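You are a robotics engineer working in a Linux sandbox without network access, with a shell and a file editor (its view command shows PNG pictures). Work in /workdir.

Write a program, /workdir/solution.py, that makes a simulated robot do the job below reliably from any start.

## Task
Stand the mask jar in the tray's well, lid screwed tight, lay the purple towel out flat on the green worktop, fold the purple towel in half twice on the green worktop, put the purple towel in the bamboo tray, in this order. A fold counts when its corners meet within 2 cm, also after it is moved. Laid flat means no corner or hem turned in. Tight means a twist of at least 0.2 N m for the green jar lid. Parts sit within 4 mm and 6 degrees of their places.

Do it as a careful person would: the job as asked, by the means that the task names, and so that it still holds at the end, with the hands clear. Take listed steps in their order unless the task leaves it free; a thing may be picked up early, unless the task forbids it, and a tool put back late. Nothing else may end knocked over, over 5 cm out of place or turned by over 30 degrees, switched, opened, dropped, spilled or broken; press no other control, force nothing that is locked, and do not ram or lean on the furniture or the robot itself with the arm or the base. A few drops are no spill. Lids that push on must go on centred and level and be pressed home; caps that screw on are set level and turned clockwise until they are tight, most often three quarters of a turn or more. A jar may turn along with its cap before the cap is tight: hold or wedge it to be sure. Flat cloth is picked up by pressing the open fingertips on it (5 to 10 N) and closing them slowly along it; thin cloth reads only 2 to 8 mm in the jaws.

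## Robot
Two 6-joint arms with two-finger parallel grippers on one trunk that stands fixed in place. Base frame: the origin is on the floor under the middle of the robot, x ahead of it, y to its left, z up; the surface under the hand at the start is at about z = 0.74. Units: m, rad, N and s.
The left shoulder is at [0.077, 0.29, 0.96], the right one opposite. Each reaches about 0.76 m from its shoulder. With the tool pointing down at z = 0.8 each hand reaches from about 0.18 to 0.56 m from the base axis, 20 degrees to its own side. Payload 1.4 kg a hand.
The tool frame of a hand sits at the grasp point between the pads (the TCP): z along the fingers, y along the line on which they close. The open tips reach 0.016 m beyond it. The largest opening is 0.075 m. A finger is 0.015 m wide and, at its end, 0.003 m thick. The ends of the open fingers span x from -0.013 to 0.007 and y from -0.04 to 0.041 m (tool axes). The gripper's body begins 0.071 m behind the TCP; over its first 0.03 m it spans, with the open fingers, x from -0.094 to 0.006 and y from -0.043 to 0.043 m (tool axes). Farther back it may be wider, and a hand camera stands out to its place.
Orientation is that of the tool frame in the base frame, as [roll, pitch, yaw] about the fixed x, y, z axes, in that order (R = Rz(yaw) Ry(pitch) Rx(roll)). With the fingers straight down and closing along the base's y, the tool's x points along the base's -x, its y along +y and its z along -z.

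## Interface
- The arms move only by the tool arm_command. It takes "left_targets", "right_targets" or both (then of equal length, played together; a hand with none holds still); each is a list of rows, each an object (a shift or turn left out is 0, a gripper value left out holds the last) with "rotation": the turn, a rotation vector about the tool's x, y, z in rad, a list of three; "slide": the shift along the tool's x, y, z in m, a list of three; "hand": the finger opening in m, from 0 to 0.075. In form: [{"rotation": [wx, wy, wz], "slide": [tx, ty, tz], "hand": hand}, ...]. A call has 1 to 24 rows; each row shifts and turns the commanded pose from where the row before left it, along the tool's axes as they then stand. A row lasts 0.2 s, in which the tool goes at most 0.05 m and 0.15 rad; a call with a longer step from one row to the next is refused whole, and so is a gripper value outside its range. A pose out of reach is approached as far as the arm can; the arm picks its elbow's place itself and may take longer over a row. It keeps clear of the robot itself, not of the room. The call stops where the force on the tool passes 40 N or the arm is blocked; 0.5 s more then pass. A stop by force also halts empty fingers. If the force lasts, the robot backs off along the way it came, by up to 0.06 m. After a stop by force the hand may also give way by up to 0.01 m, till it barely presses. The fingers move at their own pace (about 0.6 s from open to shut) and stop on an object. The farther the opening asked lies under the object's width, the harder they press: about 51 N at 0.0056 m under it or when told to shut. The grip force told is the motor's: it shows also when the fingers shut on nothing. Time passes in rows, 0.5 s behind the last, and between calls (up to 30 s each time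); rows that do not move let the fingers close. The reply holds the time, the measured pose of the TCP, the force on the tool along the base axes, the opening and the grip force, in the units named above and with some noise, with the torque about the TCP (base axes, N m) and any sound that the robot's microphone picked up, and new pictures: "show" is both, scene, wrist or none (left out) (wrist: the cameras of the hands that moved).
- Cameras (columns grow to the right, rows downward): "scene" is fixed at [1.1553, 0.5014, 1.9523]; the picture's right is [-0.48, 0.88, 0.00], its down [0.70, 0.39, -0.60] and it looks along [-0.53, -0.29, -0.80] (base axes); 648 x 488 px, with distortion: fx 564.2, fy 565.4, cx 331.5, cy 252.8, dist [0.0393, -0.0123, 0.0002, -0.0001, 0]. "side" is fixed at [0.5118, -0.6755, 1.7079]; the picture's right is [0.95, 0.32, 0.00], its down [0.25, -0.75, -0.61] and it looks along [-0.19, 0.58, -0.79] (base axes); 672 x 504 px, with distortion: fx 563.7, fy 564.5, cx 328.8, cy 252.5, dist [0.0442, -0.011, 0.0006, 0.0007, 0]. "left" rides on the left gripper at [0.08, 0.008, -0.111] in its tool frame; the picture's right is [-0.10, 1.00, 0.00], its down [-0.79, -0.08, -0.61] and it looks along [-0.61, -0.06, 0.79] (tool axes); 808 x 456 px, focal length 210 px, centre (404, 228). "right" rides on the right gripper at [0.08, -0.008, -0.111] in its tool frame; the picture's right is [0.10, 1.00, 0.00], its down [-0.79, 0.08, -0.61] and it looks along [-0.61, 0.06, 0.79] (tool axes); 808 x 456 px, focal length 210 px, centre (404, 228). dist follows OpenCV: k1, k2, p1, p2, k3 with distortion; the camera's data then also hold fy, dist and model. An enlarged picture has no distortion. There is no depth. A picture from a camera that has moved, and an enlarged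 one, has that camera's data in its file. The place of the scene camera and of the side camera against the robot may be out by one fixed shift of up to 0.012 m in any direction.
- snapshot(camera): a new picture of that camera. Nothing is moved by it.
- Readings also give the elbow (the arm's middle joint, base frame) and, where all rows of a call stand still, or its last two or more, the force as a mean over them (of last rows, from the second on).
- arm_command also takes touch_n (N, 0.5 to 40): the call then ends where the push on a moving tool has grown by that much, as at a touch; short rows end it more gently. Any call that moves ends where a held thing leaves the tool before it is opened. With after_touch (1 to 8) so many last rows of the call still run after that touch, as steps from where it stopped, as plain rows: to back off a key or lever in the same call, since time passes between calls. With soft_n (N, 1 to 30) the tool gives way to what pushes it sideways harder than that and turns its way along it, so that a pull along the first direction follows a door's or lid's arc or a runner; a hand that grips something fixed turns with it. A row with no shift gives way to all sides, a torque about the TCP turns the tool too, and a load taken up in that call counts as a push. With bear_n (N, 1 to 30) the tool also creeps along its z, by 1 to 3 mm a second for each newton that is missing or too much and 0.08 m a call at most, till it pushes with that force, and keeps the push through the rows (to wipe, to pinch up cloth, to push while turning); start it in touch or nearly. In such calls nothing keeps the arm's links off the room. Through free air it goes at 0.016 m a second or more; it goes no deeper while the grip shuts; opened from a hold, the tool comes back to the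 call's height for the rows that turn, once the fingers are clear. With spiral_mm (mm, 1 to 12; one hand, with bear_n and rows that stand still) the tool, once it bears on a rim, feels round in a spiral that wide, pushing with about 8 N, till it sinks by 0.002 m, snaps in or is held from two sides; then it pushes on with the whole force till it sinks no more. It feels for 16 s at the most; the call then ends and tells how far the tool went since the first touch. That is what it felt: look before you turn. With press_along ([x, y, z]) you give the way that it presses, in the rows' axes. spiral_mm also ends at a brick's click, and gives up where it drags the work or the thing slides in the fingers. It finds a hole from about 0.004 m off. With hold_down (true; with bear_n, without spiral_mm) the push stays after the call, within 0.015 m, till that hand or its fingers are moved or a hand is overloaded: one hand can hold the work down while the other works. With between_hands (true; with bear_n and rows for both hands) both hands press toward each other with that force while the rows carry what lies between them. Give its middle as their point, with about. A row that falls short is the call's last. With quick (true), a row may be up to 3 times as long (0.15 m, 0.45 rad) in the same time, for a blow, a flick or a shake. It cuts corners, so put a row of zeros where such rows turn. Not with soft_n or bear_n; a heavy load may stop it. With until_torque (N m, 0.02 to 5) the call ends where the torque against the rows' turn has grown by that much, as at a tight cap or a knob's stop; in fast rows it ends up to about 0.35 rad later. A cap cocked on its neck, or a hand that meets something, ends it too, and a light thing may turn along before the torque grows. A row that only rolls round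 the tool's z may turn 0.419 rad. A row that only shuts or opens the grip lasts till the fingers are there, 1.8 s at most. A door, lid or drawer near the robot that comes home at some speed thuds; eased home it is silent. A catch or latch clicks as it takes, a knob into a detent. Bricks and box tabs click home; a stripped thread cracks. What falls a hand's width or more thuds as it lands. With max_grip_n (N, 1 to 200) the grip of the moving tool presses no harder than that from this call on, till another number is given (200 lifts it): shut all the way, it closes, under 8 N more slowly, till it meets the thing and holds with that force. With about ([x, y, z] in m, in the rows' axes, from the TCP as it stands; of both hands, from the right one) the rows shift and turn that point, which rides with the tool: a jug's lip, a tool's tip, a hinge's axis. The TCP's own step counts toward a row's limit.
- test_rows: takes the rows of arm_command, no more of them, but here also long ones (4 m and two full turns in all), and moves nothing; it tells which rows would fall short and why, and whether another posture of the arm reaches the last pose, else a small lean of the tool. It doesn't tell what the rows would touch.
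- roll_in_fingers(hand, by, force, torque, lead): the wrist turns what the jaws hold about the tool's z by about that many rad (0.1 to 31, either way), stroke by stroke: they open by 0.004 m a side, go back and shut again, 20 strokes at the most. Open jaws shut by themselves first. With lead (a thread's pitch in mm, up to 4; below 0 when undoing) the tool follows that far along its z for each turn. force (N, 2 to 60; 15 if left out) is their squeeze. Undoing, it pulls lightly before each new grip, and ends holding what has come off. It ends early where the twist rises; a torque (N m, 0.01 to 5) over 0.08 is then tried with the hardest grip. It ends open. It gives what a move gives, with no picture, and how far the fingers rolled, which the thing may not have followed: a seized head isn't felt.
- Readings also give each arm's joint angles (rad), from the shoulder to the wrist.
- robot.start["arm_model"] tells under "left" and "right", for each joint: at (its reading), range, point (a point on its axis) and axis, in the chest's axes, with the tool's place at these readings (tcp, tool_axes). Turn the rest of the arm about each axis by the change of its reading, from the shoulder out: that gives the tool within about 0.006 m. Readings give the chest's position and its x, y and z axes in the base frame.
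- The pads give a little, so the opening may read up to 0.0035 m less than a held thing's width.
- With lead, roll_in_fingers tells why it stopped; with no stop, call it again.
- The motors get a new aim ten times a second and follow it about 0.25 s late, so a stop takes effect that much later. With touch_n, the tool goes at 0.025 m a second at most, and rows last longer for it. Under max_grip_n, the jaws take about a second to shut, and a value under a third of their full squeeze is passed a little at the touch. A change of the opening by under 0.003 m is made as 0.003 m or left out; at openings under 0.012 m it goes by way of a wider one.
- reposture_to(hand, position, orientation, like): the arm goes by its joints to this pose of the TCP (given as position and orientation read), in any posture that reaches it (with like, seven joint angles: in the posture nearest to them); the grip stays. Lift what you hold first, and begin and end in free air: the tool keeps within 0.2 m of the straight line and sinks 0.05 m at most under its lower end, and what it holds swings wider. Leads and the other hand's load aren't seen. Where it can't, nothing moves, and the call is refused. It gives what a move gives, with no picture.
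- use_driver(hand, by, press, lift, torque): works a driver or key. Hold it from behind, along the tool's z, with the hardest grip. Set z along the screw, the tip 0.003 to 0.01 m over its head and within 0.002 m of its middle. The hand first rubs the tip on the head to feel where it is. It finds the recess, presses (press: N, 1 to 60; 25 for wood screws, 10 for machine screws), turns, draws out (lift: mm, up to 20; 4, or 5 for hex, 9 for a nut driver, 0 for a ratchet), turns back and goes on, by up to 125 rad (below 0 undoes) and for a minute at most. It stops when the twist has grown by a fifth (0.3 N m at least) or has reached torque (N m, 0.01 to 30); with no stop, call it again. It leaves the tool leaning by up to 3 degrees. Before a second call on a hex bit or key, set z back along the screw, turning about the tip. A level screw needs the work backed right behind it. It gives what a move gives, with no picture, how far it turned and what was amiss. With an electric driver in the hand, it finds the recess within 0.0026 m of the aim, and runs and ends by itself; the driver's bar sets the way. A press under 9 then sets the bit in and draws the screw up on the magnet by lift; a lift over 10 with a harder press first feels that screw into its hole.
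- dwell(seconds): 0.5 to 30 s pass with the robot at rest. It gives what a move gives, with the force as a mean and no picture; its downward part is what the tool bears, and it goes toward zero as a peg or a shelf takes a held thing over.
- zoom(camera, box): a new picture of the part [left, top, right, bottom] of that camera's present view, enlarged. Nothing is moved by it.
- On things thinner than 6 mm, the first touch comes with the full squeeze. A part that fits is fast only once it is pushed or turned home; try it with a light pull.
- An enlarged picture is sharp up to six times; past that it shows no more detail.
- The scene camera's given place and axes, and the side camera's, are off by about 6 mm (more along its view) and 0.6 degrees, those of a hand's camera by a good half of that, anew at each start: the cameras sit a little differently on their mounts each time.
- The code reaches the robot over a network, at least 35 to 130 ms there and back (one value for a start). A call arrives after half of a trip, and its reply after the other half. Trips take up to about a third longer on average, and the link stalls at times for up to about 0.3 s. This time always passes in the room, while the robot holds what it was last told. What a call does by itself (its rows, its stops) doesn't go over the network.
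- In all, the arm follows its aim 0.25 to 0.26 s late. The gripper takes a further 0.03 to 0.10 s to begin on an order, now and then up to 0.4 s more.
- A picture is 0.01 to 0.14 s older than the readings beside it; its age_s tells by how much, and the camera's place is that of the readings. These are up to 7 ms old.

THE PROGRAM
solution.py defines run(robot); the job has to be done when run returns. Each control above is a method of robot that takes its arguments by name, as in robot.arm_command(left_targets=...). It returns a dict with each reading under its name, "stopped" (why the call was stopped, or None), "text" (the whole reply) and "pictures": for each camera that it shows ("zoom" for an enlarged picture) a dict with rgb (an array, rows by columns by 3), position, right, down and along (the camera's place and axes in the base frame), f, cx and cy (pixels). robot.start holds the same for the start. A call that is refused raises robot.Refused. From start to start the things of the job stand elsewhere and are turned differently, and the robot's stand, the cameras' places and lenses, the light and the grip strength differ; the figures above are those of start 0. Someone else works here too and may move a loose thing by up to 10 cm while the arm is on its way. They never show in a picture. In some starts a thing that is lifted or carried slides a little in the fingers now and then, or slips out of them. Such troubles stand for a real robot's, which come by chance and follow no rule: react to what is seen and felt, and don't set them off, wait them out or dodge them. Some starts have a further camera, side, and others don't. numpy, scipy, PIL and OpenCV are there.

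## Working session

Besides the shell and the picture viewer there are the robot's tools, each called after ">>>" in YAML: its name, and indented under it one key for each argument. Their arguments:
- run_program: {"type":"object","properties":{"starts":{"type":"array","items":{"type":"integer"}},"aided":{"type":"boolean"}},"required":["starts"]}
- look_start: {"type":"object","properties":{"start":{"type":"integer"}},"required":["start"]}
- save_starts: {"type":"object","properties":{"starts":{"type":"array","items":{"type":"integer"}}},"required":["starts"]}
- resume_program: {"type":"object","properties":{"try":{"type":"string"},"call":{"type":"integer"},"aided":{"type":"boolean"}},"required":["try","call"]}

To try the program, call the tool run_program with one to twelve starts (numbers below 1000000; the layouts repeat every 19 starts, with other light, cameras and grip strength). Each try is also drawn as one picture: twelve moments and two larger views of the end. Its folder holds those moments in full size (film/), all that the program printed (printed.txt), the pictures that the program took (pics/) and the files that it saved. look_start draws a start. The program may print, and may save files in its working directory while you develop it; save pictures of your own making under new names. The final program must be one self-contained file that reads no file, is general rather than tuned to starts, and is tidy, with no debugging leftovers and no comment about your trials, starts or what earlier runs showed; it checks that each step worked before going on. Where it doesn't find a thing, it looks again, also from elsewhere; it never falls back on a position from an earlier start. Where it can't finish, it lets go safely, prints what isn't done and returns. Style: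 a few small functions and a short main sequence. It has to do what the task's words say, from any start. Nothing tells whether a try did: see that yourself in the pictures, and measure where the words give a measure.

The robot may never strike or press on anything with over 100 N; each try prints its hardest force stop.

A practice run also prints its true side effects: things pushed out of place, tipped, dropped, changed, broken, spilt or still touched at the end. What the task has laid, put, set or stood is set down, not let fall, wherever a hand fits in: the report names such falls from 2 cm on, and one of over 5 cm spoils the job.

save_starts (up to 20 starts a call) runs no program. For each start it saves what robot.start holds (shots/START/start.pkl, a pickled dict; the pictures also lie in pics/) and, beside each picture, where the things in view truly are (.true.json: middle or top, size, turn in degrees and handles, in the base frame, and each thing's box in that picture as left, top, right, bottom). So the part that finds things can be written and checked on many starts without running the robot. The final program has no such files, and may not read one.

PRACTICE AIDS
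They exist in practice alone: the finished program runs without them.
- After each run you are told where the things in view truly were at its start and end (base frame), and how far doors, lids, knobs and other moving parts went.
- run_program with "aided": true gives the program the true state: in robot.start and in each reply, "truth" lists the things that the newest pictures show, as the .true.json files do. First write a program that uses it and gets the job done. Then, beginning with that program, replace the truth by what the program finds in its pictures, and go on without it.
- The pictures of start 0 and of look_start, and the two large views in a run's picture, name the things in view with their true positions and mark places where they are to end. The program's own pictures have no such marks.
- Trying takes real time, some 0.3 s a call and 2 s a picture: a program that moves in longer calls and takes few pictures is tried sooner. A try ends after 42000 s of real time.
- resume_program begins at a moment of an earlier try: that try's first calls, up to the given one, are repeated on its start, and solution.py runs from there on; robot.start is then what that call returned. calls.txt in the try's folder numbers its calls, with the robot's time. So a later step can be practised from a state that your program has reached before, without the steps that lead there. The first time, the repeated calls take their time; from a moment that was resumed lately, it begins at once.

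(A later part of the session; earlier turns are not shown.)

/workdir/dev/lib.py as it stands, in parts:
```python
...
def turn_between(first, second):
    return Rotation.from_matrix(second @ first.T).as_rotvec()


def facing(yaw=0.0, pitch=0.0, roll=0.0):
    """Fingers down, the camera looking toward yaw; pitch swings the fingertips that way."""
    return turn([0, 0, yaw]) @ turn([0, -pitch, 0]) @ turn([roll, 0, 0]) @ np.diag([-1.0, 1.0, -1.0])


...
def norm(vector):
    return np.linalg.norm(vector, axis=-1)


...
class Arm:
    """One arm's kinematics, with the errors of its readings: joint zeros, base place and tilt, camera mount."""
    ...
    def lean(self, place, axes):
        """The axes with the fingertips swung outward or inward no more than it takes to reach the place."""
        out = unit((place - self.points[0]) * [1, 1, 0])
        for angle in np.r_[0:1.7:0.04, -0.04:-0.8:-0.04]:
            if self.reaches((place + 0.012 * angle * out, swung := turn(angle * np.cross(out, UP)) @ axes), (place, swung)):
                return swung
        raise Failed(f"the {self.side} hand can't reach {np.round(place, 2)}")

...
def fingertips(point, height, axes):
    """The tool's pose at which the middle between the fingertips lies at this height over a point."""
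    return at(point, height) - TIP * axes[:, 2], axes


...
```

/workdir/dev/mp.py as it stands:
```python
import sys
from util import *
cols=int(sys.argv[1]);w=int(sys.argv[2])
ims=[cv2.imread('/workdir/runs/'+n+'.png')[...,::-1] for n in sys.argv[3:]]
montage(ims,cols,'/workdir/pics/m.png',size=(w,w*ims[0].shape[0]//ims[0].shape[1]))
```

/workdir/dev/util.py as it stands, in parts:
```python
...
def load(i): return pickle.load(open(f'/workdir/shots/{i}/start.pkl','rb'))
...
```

```bash
cd /workdir/runs; for r in 127 128 129; do grep -v "^from\|shape\|start" ${r}_*/dev.txt | cut -c1-135; done; cd ../dev; python3 mp.py 4 420 $(cd ../runs; for r in 127 128 129; do ls ${r}_*/q*.png ${r}_*/k.png | sed 's/.png//' ; done)
```

```text
VARIANT off=.03,r1=.5,rolls=(.9,1,1,.9,.7),hs=(.05,.058,.06,.05,.03)
318 pinch r [392 -152 22] [0.01 0.22 -0.04] Fz 8.5 gap 15.8
 322 way2      bot ( 42,113) | ( -1,  1) ( -2,  6) ( 10,  7) t-3 ( 12,  1) z [3, 9, 15, 20] spread 13 hand (111, 31) F [3.0, -2.2, -1.6
 326 way3      bot ( 44, 61) | ( -0, -2) (  0,  2) ( 13,  4) t-3 ( 13,  2) z [3, 9, 14, 19] spread 14 hand (113,-29) F [-1.6, 0.6, 0.1]
 329 way4      bot ( 45, 36) | (  1, -5) ( -0, -3) ( 13, -4) t-3 ( 13, -1) z [22, 36, 42, 48] spread 14 hand (113,-68) F [-1.0, 0.8, 0.
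 332 way5      bot ( 41,-16) | ( -0, -5) ( -2, -2) ( 12,  1) t-3 ( 14,  3) z [8, 14, 20, 27] spread 14 hand (112,-118) F [-4.8, 3.8, 1.
 335 IN        bot ( 39,-18) | (  1, -5) ( -1, -2) ( 12,  1) t-3 ( 13,  3) z [8, 14, 20, 27] spread 13 hand (114,-152) F [2.6, -0.6, -0
VARIANT off=.015,yaw=-.05,r1=.5,rolls=(.8,.9,.9,.8,.6),hs=(.05,.058,.055,.035,.028)
318 pinch r [408 -152 23] [0.01 0.23 -0.04] Fz 8.6 gap 15.8
 322 way2      bot ( 46,118) | ( -2, -2) ( -3,  3) (  7,  4) t-3 ( 10,  1) z [3, 9, 15, 20] spread 11 hand (127, 30) F [-2.2, 0.5, -0.3
 326 way3      bot ( 49, 72) | ( -2, -7) ( -3, -3) (  7, -3) t-3 ( 10, -0) z [3, 9, 13, 20] spread 10 hand (129,-28) F [-1.0, 1.4, -0.1
 329 way4      bot ( 52, 43) | ( -3,-11) ( -8,-11) (  4,-12) t-3 ( 12, -1) z [19, 38, 44, 51] spread 14 hand (128,-68) F [-0.8, 1.6, 0.
 332 way5      bot ( 46, -6) | ( -2,-10) ( -8, -8) (  5, -6) t-3 ( 13,  2) z [8, 14, 20, 28] spread 13 hand (125,-118) F [-0.3, -1.3, -
 335 IN        bot ( 44, -8) | ( -2,-10) ( -7, -8) (  4, -7) t-3 ( 11,  1) z [8, 14, 20, 27] spread 11 hand (128,-151) F [1.9, -2.0, -1
VARIANT off=.015,yaw=-.05,r1=.5,rolls=(.9,1.1,1.1,1.,.7),hs=(.055,.065,.07,.068,.035)
318 pinch r [401 -152 22] [0.01 0.22 -0.04] Fz 10.5 gap 16.6
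 322 way2      bot ( 48,104) | ( -1,  1) ( -3,  7) (  8,  8) t-3 ( 11,  1) z [3, 9, 14, 20] spread 11 hand (127, 30) F [-3.3, 1.7, 0.7]
 326 way3      bot ( 53, 54) | ( -0, -3) ( -1,  3) ( 10,  1) t-3 ( 11, -2) z [3, 9, 13, 20] spread 11 hand (129,-29) F [-2.8, 1.1, -0.1
 329 way4      bot ( 50, 25) | (  2, -9) ( -1, -6) (  9, -8) t-3 ( 10, -2) z [27, 38, 45, 50] spread 12 hand (129,-69) F [0.5, -0.8, -1
 332 way5      bot ( 48,-22) | (  1, -7) ( -4, -2) (  6, -2) t-3 ( 10, -0) z [8, 14, 20, 27] spread 10 hand (129,-119) F [1.7, -1.5, -1
 335 IN        bot ( 46,-22) | (  1, -8) ( -4, -3) (  6, -2) t-3 ( 10,  1) z [8, 14, 21, 27] spread 10 hand (128,-152) F [5.6, -4.0, -0
```

```bash
cd /workdir/dev; cp -r parts parts_121; sed -n 195,256p parts/f_fold.py; grep -n "def closer_look" -A14 parts/d_jar.py; grep -n "def standing_jar" -A12 parts/d_jar.py; grep -n "def jar_step" -A14 parts/d_jar.py; cat > t_.py <<'EOF'
import pickle
from lib import *
st=pickle.load(open('/workdir/runs/120_start223/state_9.pkl','rb'))
a=Arm('right',st['model'])
for hx in(.301,.351,.401,.451,.5):
  for hy in(-.248,-.298,-.348):
    out=[]
    for by,h,r in((.19,.025,.5),(.16,.055,.9),(.12,.065,1),(.06,.07,1),(.02,.068,.9),(-.032,.035,.7),(-.062,.047,.7),(-.062,.115,.7)):
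        p=fingertips([hx-.003,hy+by],h,facing(-.05,0,r))
        try: out.append(round(float(norm(turn_between(p[1],a.lean(*p)))),2))
        except Failed: out.append(None)
    print(hx,hy,out)
EOF
python3 t_.py; cat ../runs/1[01]*/dev.txt >/dev/null; python3 - <<'EOF'
import json,glob
S=set()
for f in glob.glob('/workdir/shots/*/pics/*scene.true.json'):
    d=json.load(open(f));d=d if isinstance(d,list) else d.get('things') or list(d.values())[0]
    for t in d:
        if t['name']=='bamboo tray': S.add((int(f.split('/')[3])%19,*[round(v,3) for v in t['centre'][:2]]))
print(sorted(S))
EOF
```

```text
WALLS = [((0, 1), (0, -0.02), np.pi / 2, HOLLOW[1] / 2 + 0.03),     # in the tray's axes: the way to the wall, where and with
         ((-1, 0), (-0.02, 0.02), 0, HOLLOW[0] / 2 + 0.025)]        # which yaw the hand presses, and how far the edge is aimed


def shove(body, start, goal, yaws, layers=4):
    """Presses on the folded towel and slides it from one point and yaw to another."""
    arm = body.right
    press_on(body, {arm: (start, facing(yaws[0]))}, OPEN, 5, layers)
    body.go(arm, *(pressing(arm, point, facing(yaw), 5, layers) for point, yaw in zip(np.linspace(start, goal, 5), np.linspace(*yaws, 5))),
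            step=0.02)
    body.go(arm, raised(arm.aimed, 0.08))
    trace("stack", "SHOVED")


def draw_into_tray(body, middle):
    """Takes the folded towel by its closed side and draws it over the rim."""
    arm, tray, angle = body.right, body.tray, body.closed + np.pi / 2
    point = middle + (PACKET[0] / 2 - 0.021) * toward(body.closed) - 0.03 * toward(angle)
    pinch(body, {arm: (point, facing(angle, 0, 0.15))}, OPEN, 12, layers=2)
    goal, axes = tray.hollow - 0.018 * tray.along, facing(tray.angle - 0.12)
    way = ((0.16, 0.06), (0.12, 0.073), (0.06, 0.077), (0.02, 0.07), (-0.032, 0.035))
    lead(body, {arm: [(point, 0.025, facing(angle)), *((goal + by * tray.left, height, axes) for by, height in way)]}, step=0.02, rest=2)
    trace("drawn", arm)
    body.grip([arm], OPEN)
    body.go(arm, *(shifted(arm.aimed, [*(-0.03 * tray.left), height]) for height in (0.012, 0.08)), step=0.015)
    trace("stack", "END")


def square_against_wall(body, shape):
    """Crossing the rim draws some layers out; the two walls beside the corners push them back, in turn."""
    tray, (way, offset, yaw, aim) = body.tray, WALLS[body.squarings % 2]
    way, offset = [way, offset] @ np.array([tray.along, tray.left])
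    point, gap = shape.points.mean(0) + offset, aim - ((shape.outline - tray.hollow) @ way).max()
    body.squarings += 1
    shove(body, point, point + gap * way, [tray.angle + yaw] * 2, layers=6)


def stow_step(body, shape):
    """Takes the next step in putting the folded towel in the tray; gives whether it lies there."""
    tray, (corners, angle) = body.tray, shape.rectangle(PACKET)
    middle, beside = corners.mean(0), tray.hollow + 0.24 * tray.left
    body.closed += wrap(2 * (angle - body.closed)) / 2
    swing = wrap(tray.angle - np.pi / 2 - body.closed)
    over = (abs((shape.outline - tray.hollow) @ np.c_[tray.along, tray.left]) - HOLLOW / 2).max()
    trace("stow", over, shape.size(), swing)
    if over < 0.007:
        if body.squarings >= (2 if shape.size()[0] < 0.141 else 3):
            return True
        square_against_wall(body, shape)
    elif norm(middle - tray.hollow) < 0.06:
        shove(body, middle, tray.hollow, (0, swing), layers=6)
    elif tray.outside(shape.outline).min() < -0.01:
        body.folds = 0
    elif norm(middle - beside) < 0.03 and abs(swing) < 0.2:
        draw_into_tray(body, middle)
    else:
        shove(body, middle, beside, (np.pi / 4 - swing / 2, np.pi / 4 + swing / 2))
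        body.closed += swing
    return False


# ---------------------------------------------------------------- the job
327:def closer_look(body, arm, lid):
328-    """Looks closely at the closed jar; gives it as it stands or lies, and where."""
329-    body.travel({arm: (at(lid, 0.12), facing(outward(arm, lid)))}, rest=2)
330-    lid = glimpse_lid(body, [look(body, arm, [at(lid + 0.1 * corner, 0.04) for corner in CORNERS])])
331-    view = look(body, arm, [at(lid + 0.07 * corner, height) for corner in CORNERS for height in (0, 0.07)])
332-    tips = [(0, 0, 0), (np.pi, 0, 0)] + [(*(np.pi / 2 * toward(way)), 0) for way in np.radians(np.arange(0, 360, 12))]
333-    things = [Round("the fallen jar", 0.026, JAR_EDGES, tipped=tip, lift=lift) for tip in tips for lift in (0.002, 0.016, 0.03)]
334-    fits = [match(view, thing, [(at(lid, 0) - 0.02 * thing.axis * [1, 1, 0], np.eye(3))], np.eye(3)[:2], 0.022, ~view.clear) for thing in things]
335-    best = np.argmax([score - thing.level for thing, (_, score) in zip(things, fits)])
336-    trace("measure", view, things[best], *fits[best], things[best].axis / 1e3, things[best].level)
337-    return things[best], fits[best][0][0][:2]
338-
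339-
340-def stand_up(body, arm, thing, point):
341-    """Tips a fallen jar back on its foot or, where the hand can't swing so far there, first brings it nearer."""
357:def standing_jar(body):
358-    """Where the closed jar stands. If it has fallen, it is put right, and None is given."""
359-    jar = spot(body, is_lid, 0.047, 0.62)
360-    if jar is not None and not body.troubled and body.tray.outside(jar) > 0:
361-        return jar
362-    lid = glimpse_lid(body) if jar is None else jar
363-    arm = body.left if lid[1] > 0 else body.right
364-    thing, point = closer_look(body, arm, lid)
365-    body.troubled = thing.axis[2] < 0.5 or thing.level > 0.03
366-    return stand_up(body, arm, thing, point) if body.troubled else point
367-
368-
369-def closing_step(body, jar):
394:def jar_step(body):
395-    """Looks where the jar and its lid are and takes the next step; gives whether the closed jar stands in the well."""
396-    look_round(body)
397-    if (jar := spot_open_jar(body)) is not None:
398-        closing_step(body, jar)
399-    elif (jar := standing_jar(body)) is not None:
400-        trace("step", jar)
401-        if body.tight and norm(jar - body.tray.well) < 0.015:
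402-            return True
403-        placing_step(body, jar)
404-    return False
405-
406-
407-def put_back(body):
408-    """After a mishap: sets down on a free spot what a hand still carries, and opens the hands."""
0.301 -0.248 [0.0, 0.0, 0.0, 0.0, 0.0, 0.0, 0.0, 0.0]
0.301 -0.298 [0.0, 0.0, 0.0, 0.0, 0.0, 0.0, 0.0, 0.0]
0.301 -0.348 [0.0, 0.0, 0.0, 0.0, 0.0, 0.0, 0.0, 0.0]
0.351 -0.248 [0.0, 0.0, 0.0, 0.0, 0.0, 0.0, 0.0, 0.0]
0.351 -0.298 [0.0, 0.0, 0.0, 0.0, 0.0, 0.0, 0.0, 0.0]
0.351 -0.348 [0.0, 0.0, 0.0, 0.0, 0.0, 0.0, 0.0, 0.0]
0.401 -0.248 [0.0, 0.0, 0.0, 0.0, 0.0, 0.0, 0.0, 0.0]
0.401 -0.298 [0.0, 0.0, 0.0, 0.0, 0.0, 0.0, 0.0, 0.0]
0.401 -0.348 [0.0, 0.0, 0.0, 0.0, 0.0, 0.0, 0.0, 0.0]
0.451 -0.248 [0.0, 0.0, 0.0, 0.0, 0.0, 0.0, 0.0, 0.0]
0.451 -0.298 [0.0, 0.0, 0.0, 0.0, 0.0, 0.0, 0.0, 0.0]
0.451 -0.348 [0.0, 0.0, 0.0, 0.0, 0.0, 0.0, 0.0, 0.08]
0.5 -0.248 [0.0, 0.0, 0.0, 0.0, 0.0, 0.0, 0.0, 0.0]
0.5 -0.298 [0.0, 0.0, 0.0, 0.0, 0.0, 0.0, 0.0, 0.12]
0.5 -0.348 [0.0, 0.0, 0.0, 0.0, 0.08, 0.04, 0.16, 0.24]
[(0, 0.337, -0.348), (1, 0.487, -0.298), (2, 0.337, -0.348), (3, 0.437, -0.298), (4, 0.437, -0.348), (5, 0.337, -0.348), (6, 0.337, -0.348), (7, 0.437, -0.348), (8, 0.387, -0.298), (9, 0.387, -0.397), (10, 0.437, -0.348), (11, 0.337, -0.397), (12, 0.337, -0.298), (13, 0.337, -0.348), (14, 0.437, -0.348), (15, 0.437, -0.298), (16, 0.337, -0.248), (17, 0.337, -0.298), (18, 0.337, -0.298)]
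```

```bash
cd /workdir/dev; ls; wc -l parts/*; cat parts/f_fold.py
```

```text
L.sh
ba.py
bench.py
build.py
cal1.py
cal2.py
cal3.py
ck.py
ck2.py
ck3.py
ck4.py
ck5.py
ck6.py
ck7.py
col.py
ds.pkl
ds.py
ds2.pkl
ds2.py
e2.py
e_.py
ed.py
exp1.py
exp10.py
exp11.py
exp12.py
exp13.py
exp14.py
exp15.py
exp16.py
exp17.py
exp18.py
exp19.py
exp2.py
exp20.py
exp21.py
exp22.py
exp23.py
exp24.py
exp25.py
exp26.py
exp27.py
exp28.py
exp3.py
exp30.py
exp31.py
exp32.py
exp33.py
exp34.py
exp35.py
exp36.py
exp37.py
exp38.py
exp39.py
exp4.py
exp40.py
exp41.py
exp42.py
exp43.py
exp44.py
exp45.py
exp46.py
exp47.py
exp48.py
exp49.py
exp5.py
exp50.py
exp51.py
exp52.py
exp53.py
exp54.py
exp55.py
exp56.py
exp57.py
exp58.py
exp59.py
exp6.py
exp60.py
exp61.py
exp62.py
exp63.py
exp64.py
exp65.py
exp66.py
exp67.py
exp68.py
exp69.py
exp7.py
exp70.py
exp71.py
exp72.py
exp73.py
exp74.py
exp75.py
exp76.py
exp77.py
exp78.py
exp79.py
exp8.py
exp80.py
exp81.py
exp9.py
f1.py
fit1.py
fit2.py
fit3.py
free_ba.py
fs.sh
ft.py
ft1.py
ft2.py
ft3.py
ft4.py
harness.py
hs.py
js.sh
kin.py
lay.py
lay2.py
lib.py
lint.py
mc.py
mm.py
mo.py
mp.py
mr.py
mv.py
mz.py
ov.py
pairs.pkl
parts
parts_090
parts_093
parts_097
parts_102
parts_114
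parts_119
parts_121
pf.py
q.py
queue.txt
r2.py
r3.py
r4.py
reach.py
sd.sh
sq.py
t_.py
tcal.py
tik.py
tips.pkl
tips.py
ts.sh
tv.py
util.py
v1.py
v10.py
v11.py
v12.py
v13.py
v14.py
v15.py
v16.py
v17.py
v18.py
v19.py
v2.py
v20.py
v21.py
v22.py
v23.py
v24.py
v25.py
v26.py
v27.py
v28.py
v3.py
v30.py
v31.py
v32.py
v33.py
v34.py
v35.py
v4.py
v5.py
v6.py
v7.py
v8.py
v9.py
  311 parts/a_motion.py
  350 parts/b_vision.py
  151 parts/c_things.py
  416 parts/d_jar.py
  319 parts/e_towel.py
  317 parts/f_fold.py
    5 parts/z_trace.py
 1869 total


# ---------------------------------------------------------------- folding the towel

ADVANCE = {"left": ([0.144, 0.149], [0.0085, 0.026]),       # how far the crease lies from the far edge,
           "right": ([0.1345, 0.149], [0.0, 0.025])}        # and how far the hand has to go on for that


def find_corner(body, arm, point, way, height, reach=0.075):
    """Just where the corner is that points along a way and is expected within reach of a point."""
    view = look(body, arm, [at(point + 0.08 * corner, height) for corner in CORNERS])
    tip = Shape(body, [view], height, Grid(point - reach, point + reach, 0.0006)).tip(way)
    trace("corner", view, tip, height)
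    if abs(tip - point).max() > 0.8 * reach:
        raise Failed("the towel isn't where it was seen")
    return tip


def ease(body, goals):
    """Brings the fingertips to their points, heights and axes, making up for how far the soft arms have stayed off."""
    poses = {arm: fingertips(*goal) for arm, goal in goals.items()}
    poses = {arm: [(place + arm.aimed[0] - arm.pose[0], axes)] for arm, (place, axes) in poses.items()}
    if body.move(poses, step=0.015, rest=2) or not all(map(holds_cloth, goals)):
        raise Failed("the towel was lost on the way")


def tips_place(arm):
    place, axes = arm.pose
    return (place + TIP * axes[:, 2])[:2]


def take_near_edge(body, shape):
    """Pinches both near corners, each with one finger on the worktop beside it.
    Gives how far to the left of the edge's middle each hand holds it."""
    angle, _, tips, _ = shape.survey()
    left, near = toward(angle + np.pi / 2), dict(zip(body.arms, tips[[3, 0]]))
    axes = {arm: facing(angle - arm.sign * np.pi / 2, 0, arm.sign * 0.06) for arm in body.arms}
    inset = {arm: 0.006 * toward(angle) - arm.sign * 0.022 * left for arm in body.arms}
    body.travel({arm: fingertips(near[arm] + inset[arm], 0.06, axes[arm]) for arm in body.arms}, 0.1, hand=0.055, rest=2)
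    near = {arm: find_corner(body, arm, near[arm], angle + arm.sign * 2.36, 0.006) for arm in body.arms}
    press_on(body, {arm: (near[arm] + inset[arm], axes[arm]) for arm in body.arms}, 0.055, 8)
    held = {arm: (tips_place(arm) - sum(near.values()) / 2) @ left for arm in body.arms}
    shut_on(body, body.arms)
    return held


def first_fold(body, shape):
    """Draws the towel nearer, and carries its near edge over till the crease has rolled to the middle.
    The upper half is set a little to the left, since the second fold will draw it to the right."""
    held, x, y = take_near_edge(body, shape), max(0.46, body.worktop.near + 0.2), shape.points[:, 1].mean()
    lead(body, {arm: [(point, height, facing(-arm.sign * np.pi / 2)) for point, height in (
        (tips_place(arm), 0.025), ([x - 0.2, y + held[arm]], 0.095))] for arm in body.arms}, rest=2)
    far, behind = {arm: np.array([x, y + arm.sign * LENGTH / 2]) for arm in body.arms}, dict.fromkeys(body.arms, 0.052)
    for step in range(3):
        far = {arm: find_corner(body, arm, far[arm], arm.sign * 0.785, 0.005) for arm in body.arms}
        trace("far", tw(body))
        left = unit(far[body.left] - far[body.right])
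        ahead, goals = left[::-1] * [1, -1], {}
        for arm in body.arms:
            if step:
                crease = find_corner(body, arm, far[arm] - WIDTH / 2 * ahead, arm.sign * 2.6, 0.006)
                trace("crease", (far[arm] - crease) @ ahead, behind[arm])
                behind[arm] -= np.interp((far[arm] - crease) @ ahead, *ADVANCE[arm.side])
            place = sum(far.values()) / 2 + (held[arm] + 0.0085 - arm.sign * 0.001) * left - behind[arm] * ahead
            goals[arm] = place, facing(heading(-arm.sign * left))
        if not step:
            lead(body, {arm: [(place - by * ahead, height, axes) for by, height in ((0.08, 0.089), (0.035, 0.068), (0.01, 0.05))]
                        for arm, (place, axes) in goals.items()}, step=0.02, rest=2)
        ease(body, {arm: (place, 0.045, axes) for arm, (place, axes) in goals.items()})
    trace("creases", far, ahead)
    ease(body, {arm: (place + 0.009 * ahead, 0.029, axes) for arm, (place, axes) in goals.items()})
    trace("landed", *(tips_place(arm) - goals[arm][0] for arm in body.arms), tw(body))
    body.grip(body.arms, OPEN)
    trace("pairs", "open")
    body.move({arm: [shifted(arm.aimed, [*(0.04 * ahead), height]) for height in (0, 0.06)] for arm in body.arms}, step=0.015)
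    trace("pairs", "FOLD1")


def look_level(body, point, yaw, distance=0.21, height=0.04):
    """The left hand's camera looks toward a point from just over the worktop."""
    axes = facing(yaw, 0.87)
    body.travel({body.left: (at(point - distance * toward(yaw), 0.041) - axes @ CAMERA, axes)}, 0.07, hand=OPEN, rest=2)
    return look(body, body.left, [at(point + 0.035 * corner, level) for corner in CORNERS for level in (0, height)])


def foremost(view, y, low, high):
    """How far forward the cloth reaches between two heights, taking it to lie in the upright plane at y."""
    rays = view.rays(np.moveaxis(np.indices(view.rgb.shape[:2])[::-1], 0, -1))
    x, _, height = np.moveaxis(view.place + rays * (y - view.place[1]) / rays[..., 1:2] - TOP * UP, -1, 0)
    cloth = ndimage.binary_opening(is_towel(view) & view.clear, iterations=2)
    return max(x[largest(cloth & (low < height) & (height < high))], default=np.nan)


def shortfall(body, corner):
    """How far the end in the right hand has to go forward to come down on a corner; nothing if they don't show together."""
    view = look_level(body, corner, -1.45, 0.25, 0.11)
    short = foremost(view, corner[1], -0.02, 0.016) - foremost(view, tips_place(body.right)[1], 0.058, 0.15) - 0.004
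    trace("beyond", -0.004 - short, view)
    return short if abs(short) < 0.04 else 0.0


def take_end(body, shape):
    """The right hand pinches the strip's right end, with one finger on the worktop beside it."""
    arm, angle = body.right, shape.rectangle((WIDTH / 2, LENGTH))[1]
    corner, inset = shape.tip(angle - 1.1), 0.005 * toward(angle + np.pi / 2) - 0.055 * toward(angle)
    axes = facing(angle, 0.15, 0.1)
    body.travel({arm: fingertips(corner + inset, 0.07, axes)}, 0.1, hand=OPEN, rest=2)
    pinch(body, {arm: (find_corner(body, arm, corner, angle - 1.25, 0.007) + inset, axes)}, OPEN, 11, layers=2)


def turn_over(body, goal):
    axes = facing(0, 0.15)
    lead(body, {body.right: [(goal - [0, by], height, axes) for by, height in ((0.05, 0.094), (0.012, 0.055))]}, step=0.02, rest=2)


def land(body, goal):
    """Lowers the turned end, and opens the upper finger: the end uncurls and leans on the lower one."""
    arm, axes = body.right, facing(0, 0.15, -0.7)
    lead(body, {arm: [(goal - [0, 0.008], 0.036, axes)]}, step=0.02, rest=2)
    for height in 0.031, 0.026:
        ease(body, {arm: (goal, height, axes)})
    trace("landed", tips_place(arm) - goal, goal)
    body.go(arm, shifted(arm.aimed, -0.018 * axes[:, 1]), step=0.006, hand=(0.012, 0.05), rest=2)
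    trace("stack", "open")


def second_fold(body, shape):
    """The right hand draws the strip toward itself and turns its end over. Pinched up, that end is curled;
    so it is let uncurl and taken again, and then laid on the other end while the left hand's camera watches."""
    take_end(body, shape)
    arm, axes = body.right, facing(0, 0.15)
    x, rim = tips_place(arm)[0], body.tray.middle[1] + 0.095
    lead(body, {arm: [(tips_place(arm), 0.025, axes), ([x, rim], 0.115, axes), ([x, rim - 0.05], 0.175, axes),
                      ([x, rim + 0.1], 0.14, axes)]}, rest=2)
    corner = find_corner(body, arm, np.array([x + 0.045, rim + 0.255]), 0.785, 0.013)
    goal = corner - [0.06, 0.05]
    turn_over(body, goal)
    land(body, goal)
    body.go(arm, shifted(arm.aimed, 0.018 * arm.aimed[1][:, 1]), step=0.006, hand=(0.05, 0.014), rest=0)
    shut_on(body, [arm])
    ease(body, {arm: (goal, 0.055, axes)})
    corner = find_corner(body, arm, corner, 1.1, 0.013, 0.035)
    for step in range(2):
        length = (corner - find_corner(body, arm, corner - [0, LENGTH / 2], -1.2, 0.015))[1]
        trace("crease2", length, goal - corner, tw(body))
        goal = goal + [0.6 * shortfall(body, corner) if step else 0, np.clip(1.7 * (length - 0.2185), 0, 0.03)]
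        ease(body, {arm: (goal, 0.055, axes)})
    trace("creases2", corner)
    body.go(body.left, shifted(body.left.aimed, [0, 0.1, 0.06]), rest=0)
    land(body, goal + [0, 0.012])
    body.go(arm, shifted(arm.aimed, [0, 0.04, 0.005]), shifted(arm.aimed, [0, 0.05, 0.06]), step=0.015)
    trace("stack", "FOLD2")
    return corner


def stacked_corners(body, point):
    """Where the folded towel's four corners lie, and how unsure each is. Three level views give the cloth's
    foremost point at each height; at the end of a layer, that point stays the same over a few millimetres."""
    rest(body, [body.right])
    views = [look_level(body, point, yaw) for yaw in (-1.2, -0.8, -0.4)]
    masks = [largest(ndimage.median_filter(view.tint[..., 1] < -0.27, 5)) for view in views]
    grid, tips = Grid(point - 0.04, point + 0.04, 0.0005), np.full((41, 2), np.nan)
    for level in range(40):
        solid = grid.points[np.min([grid.warp(view, mask, level / 1000) for view, mask in zip(views, masks)], axis=0) > 0.5]
        if len(solid):
            tips[level] = solid[solid.sum(1) > solid.sum(1).max() - 0.0014].mean(0)
    flaws = np.convolve(np.fmin(norm(np.diff(tips, axis=0)), 0.003), [1, 1])
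    levels = min(([a, b, c, d] for a in range(1, 6) for b in range(a + 4, 13) for c in range(b + 4, 30) for d in range(c + 5, 40)),
                 key=lambda four: flaws[four].sum())
    trace("four", views, point, tips[levels], levels)
    return tips[levels], flaws[levels]


def corners_meet(body, point):
    """Whether the four corners meet with something to spare for the move; less is asked to spare each time the towel is folded anew."""
    corners, flaws = stacked_corners(body, point)
    apart, spare = norm(corners[:, None] - corners).max(), 0.75 ** body.foldings
    trace("meet", apart, np.ptp(corners[:, 1]), flaws[1:].sum(), spare)
    return apart < MEET - 0.003 * spare and np.ptp(corners[:, 1]) < MEET - 0.0075 * spare and flaws[1:].sum() * spare < 0.0033


def unfold(body, corner):
    """Takes the two uppermost corners of the folded towel, one after the other, and lays it out by them."""
    rest(body)
    point, axes = corner - 0.026, facing(-np.pi / 4)
    pinch_top(body, body.right, point, axes, 0.032, layers=5)
    lead(body, {body.right: [(point - 0.03, 0.08, axes), (point - [0.09, 0.17], 0.08, facing())]})
    trace("shot")
    pinch_top(body, body.left, point + 0.004, axes, 0.038, layers=5)
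    lay_out(body, 0.21, 1, 0.9)


# ---------------------------------------------------------------- putting the towel in the tray

WALLS = [((0, 1), (0, -0.02), np.pi / 2, HOLLOW[1] / 2 + 0.03),     # in the tray's axes: the way to the wall, where and with
         ((-1, 0), (-0.02, 0.02), 0, HOLLOW[0] / 2 + 0.025)]        # which yaw the hand presses, and how far the edge is aimed


def shove(body, start, goal, yaws, layers=4):
    """Presses on the folded towel and slides it from one point and yaw to another."""
    arm = body.right
    press_on(body, {arm: (start, facing(yaws[0]))}, OPEN, 5, layers)
    body.go(arm, *(pressing(arm, point, facing(yaw), 5, layers) for point, yaw in zip(np.linspace(start, goal, 5), np.linspace(*yaws, 5))),
            step=0.02)
    body.go(arm, raised(arm.aimed, 0.08))
    trace("stack", "SHOVED")


def draw_into_tray(body, middle):
    """Takes the folded towel by its closed side and draws it over the rim."""
    arm, tray, angle = body.right, body.tray, body.closed + np.pi / 2
    point = middle + (PACKET[0] / 2 - 0.021) * toward(body.closed) - 0.03 * toward(angle)
    pinch(body, {arm: (point, facing(angle, 0, 0.15))}, OPEN, 12, layers=2)
    goal, axes = tray.hollow - 0.018 * tray.along, facing(tray.angle - 0.12)
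    way = ((0.16, 0.06), (0.12, 0.073), (0.06, 0.077), (0.02, 0.07), (-0.032, 0.035))
    lead(body, {arm: [(point, 0.025, facing(angle)), *((goal + by * tray.left, height, axes) for by, height in way)]}, step=0.02, rest=2)
    trace("drawn", arm)
    body.grip([arm], OPEN)
    body.go(arm, *(shifted(arm.aimed, [*(-0.03 * tray.left), height]) for height in (0.012, 0.08)), step=0.015)
    trace("stack", "END")


def square_against_wall(body, shape):
    """Crossing the rim draws some layers out; the two walls beside the corners push them back, in turn."""
    tray, (way, offset, yaw, aim) = body.tray, WALLS[body.squarings % 2]
    way, offset = [way, offset] @ np.array([tray.along, tray.left])
    point, gap = shape.points.mean(0) + offset, aim - ((shape.outline - tray.hollow) @ way).max()
    body.squarings += 1
    shove(body, point, point + gap * way, [tray.angle + yaw] * 2, layers=6)


def stow_step(body, shape):
    """Takes the next step in putting the folded towel in the tray; gives whether it lies there."""
    tray, (corners, angle) = body.tray, shape.rectangle(PACKET)
    middle, beside = corners.mean(0), tray.hollow + 0.24 * tray.left
    body.closed += wrap(2 * (angle - body.closed)) / 2
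    swing = wrap(tray.angle - np.pi / 2 - body.closed)
    over = (abs((shape.outline - tray.hollow) @ np.c_[tray.along, tray.left]) - HOLLOW / 2).max()
    trace("stow", over, shape.size(), swing)
    if over < 0.007:
        if body.squarings >= (2 if shape.size()[0] < 0.141 else 3):
            return True
        square_against_wall(body, shape)
    elif norm(middle - tray.hollow) < 0.06:
        shove(body, middle, tray.hollow, (0, swing), layers=6)
    elif tray.outside(shape.outline).min() < -0.01:
        body.folds = 0
    elif norm(middle - beside) < 0.03 and abs(swing) < 0.2:
        draw_into_tray(body, middle)
    else:
        shove(body, middle, beside, (np.pi / 4 - swing / 2, np.pi / 4 + swing / 2))
        body.closed += swing
    return False


# ---------------------------------------------------------------- the job

def towel_step(body):
    """Looks how the towel lies and takes the next step; gives whether it lies in the tray, folded twice."""
    shape = see_towel(body, (0.004, 0.008, 0.015)[body.folds])
    size, least, most = (STRIP, -0.02, 0.02) if body.folds == 1 else (PACKET, -0.04, 0.025)
    if body.folds and not all(least < excess < most for excess in shape.size() - size):
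        print("The fold is not true: the towel is spread out again.")
        trace("REDO", shape.size())
        body.folds = 0
    if body.folds == 2:
        return stow_step(body, shape)
    if body.folds == 1:
        corner = second_fold(body, shape)
        body.folds, body.closed, body.squarings = 2 if corners_meet(body, corner) else 0, np.pi, 0
        if not body.folds:
            print("The corners don't meet closely enough: the towel is folded anew.")
            unfold(body, corner)
    elif lies_flat(body, shape):
        trace("FLAT")
        first_fold(body, shape)
        body.folds, body.tried, body.foldings = 1, [], body.foldings + 1
    else:
        spread_step(body, shape)
    return False


def persist(body, step, tidy, times):
    """Repeats a step till it says that its part of the job is done; gives whether it did."""
    body.troubled = untidy = False
    for _ in range(times):
        try:
            if untidy:
                tidy(body)
            untidy = False
            if step(body):
                rest(body)
                return True
        except (Failed, body.robot.Refused, ValueError, IndexError, cv2.error) as mishap:
            print("Trying again:", mishap)
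            trace("FAILED", mishap)
            body.troubled = untidy = True
            body.searching = isinstance(mishap, Missing)
    with suppress(Failed, body.robot.Refused):
        tidy(body)
        rest(body)
    return False


PARTS = [("finding the worktop and the tray", survey, rest, 3),
         ("screwing the lid tight and standing the jar in the well", jar_step, put_back, 16),
         ("laying the towel flat, folding it twice and putting it in the tray", towel_step, lay_down, 80),
         ("making sure that the jar still stands in the well", jar_step, put_back, 5)]


def run(robot):
    body = Body(robot)
    for number, (_, *how) in enumerate(PARTS):
        if not persist(body, *how):
            print("Not done:", "; ".join(part[0] for part in PARTS[number:]))
            return
    print("The closed jar stands in the well, and the folded towel lies in the tray.")
```

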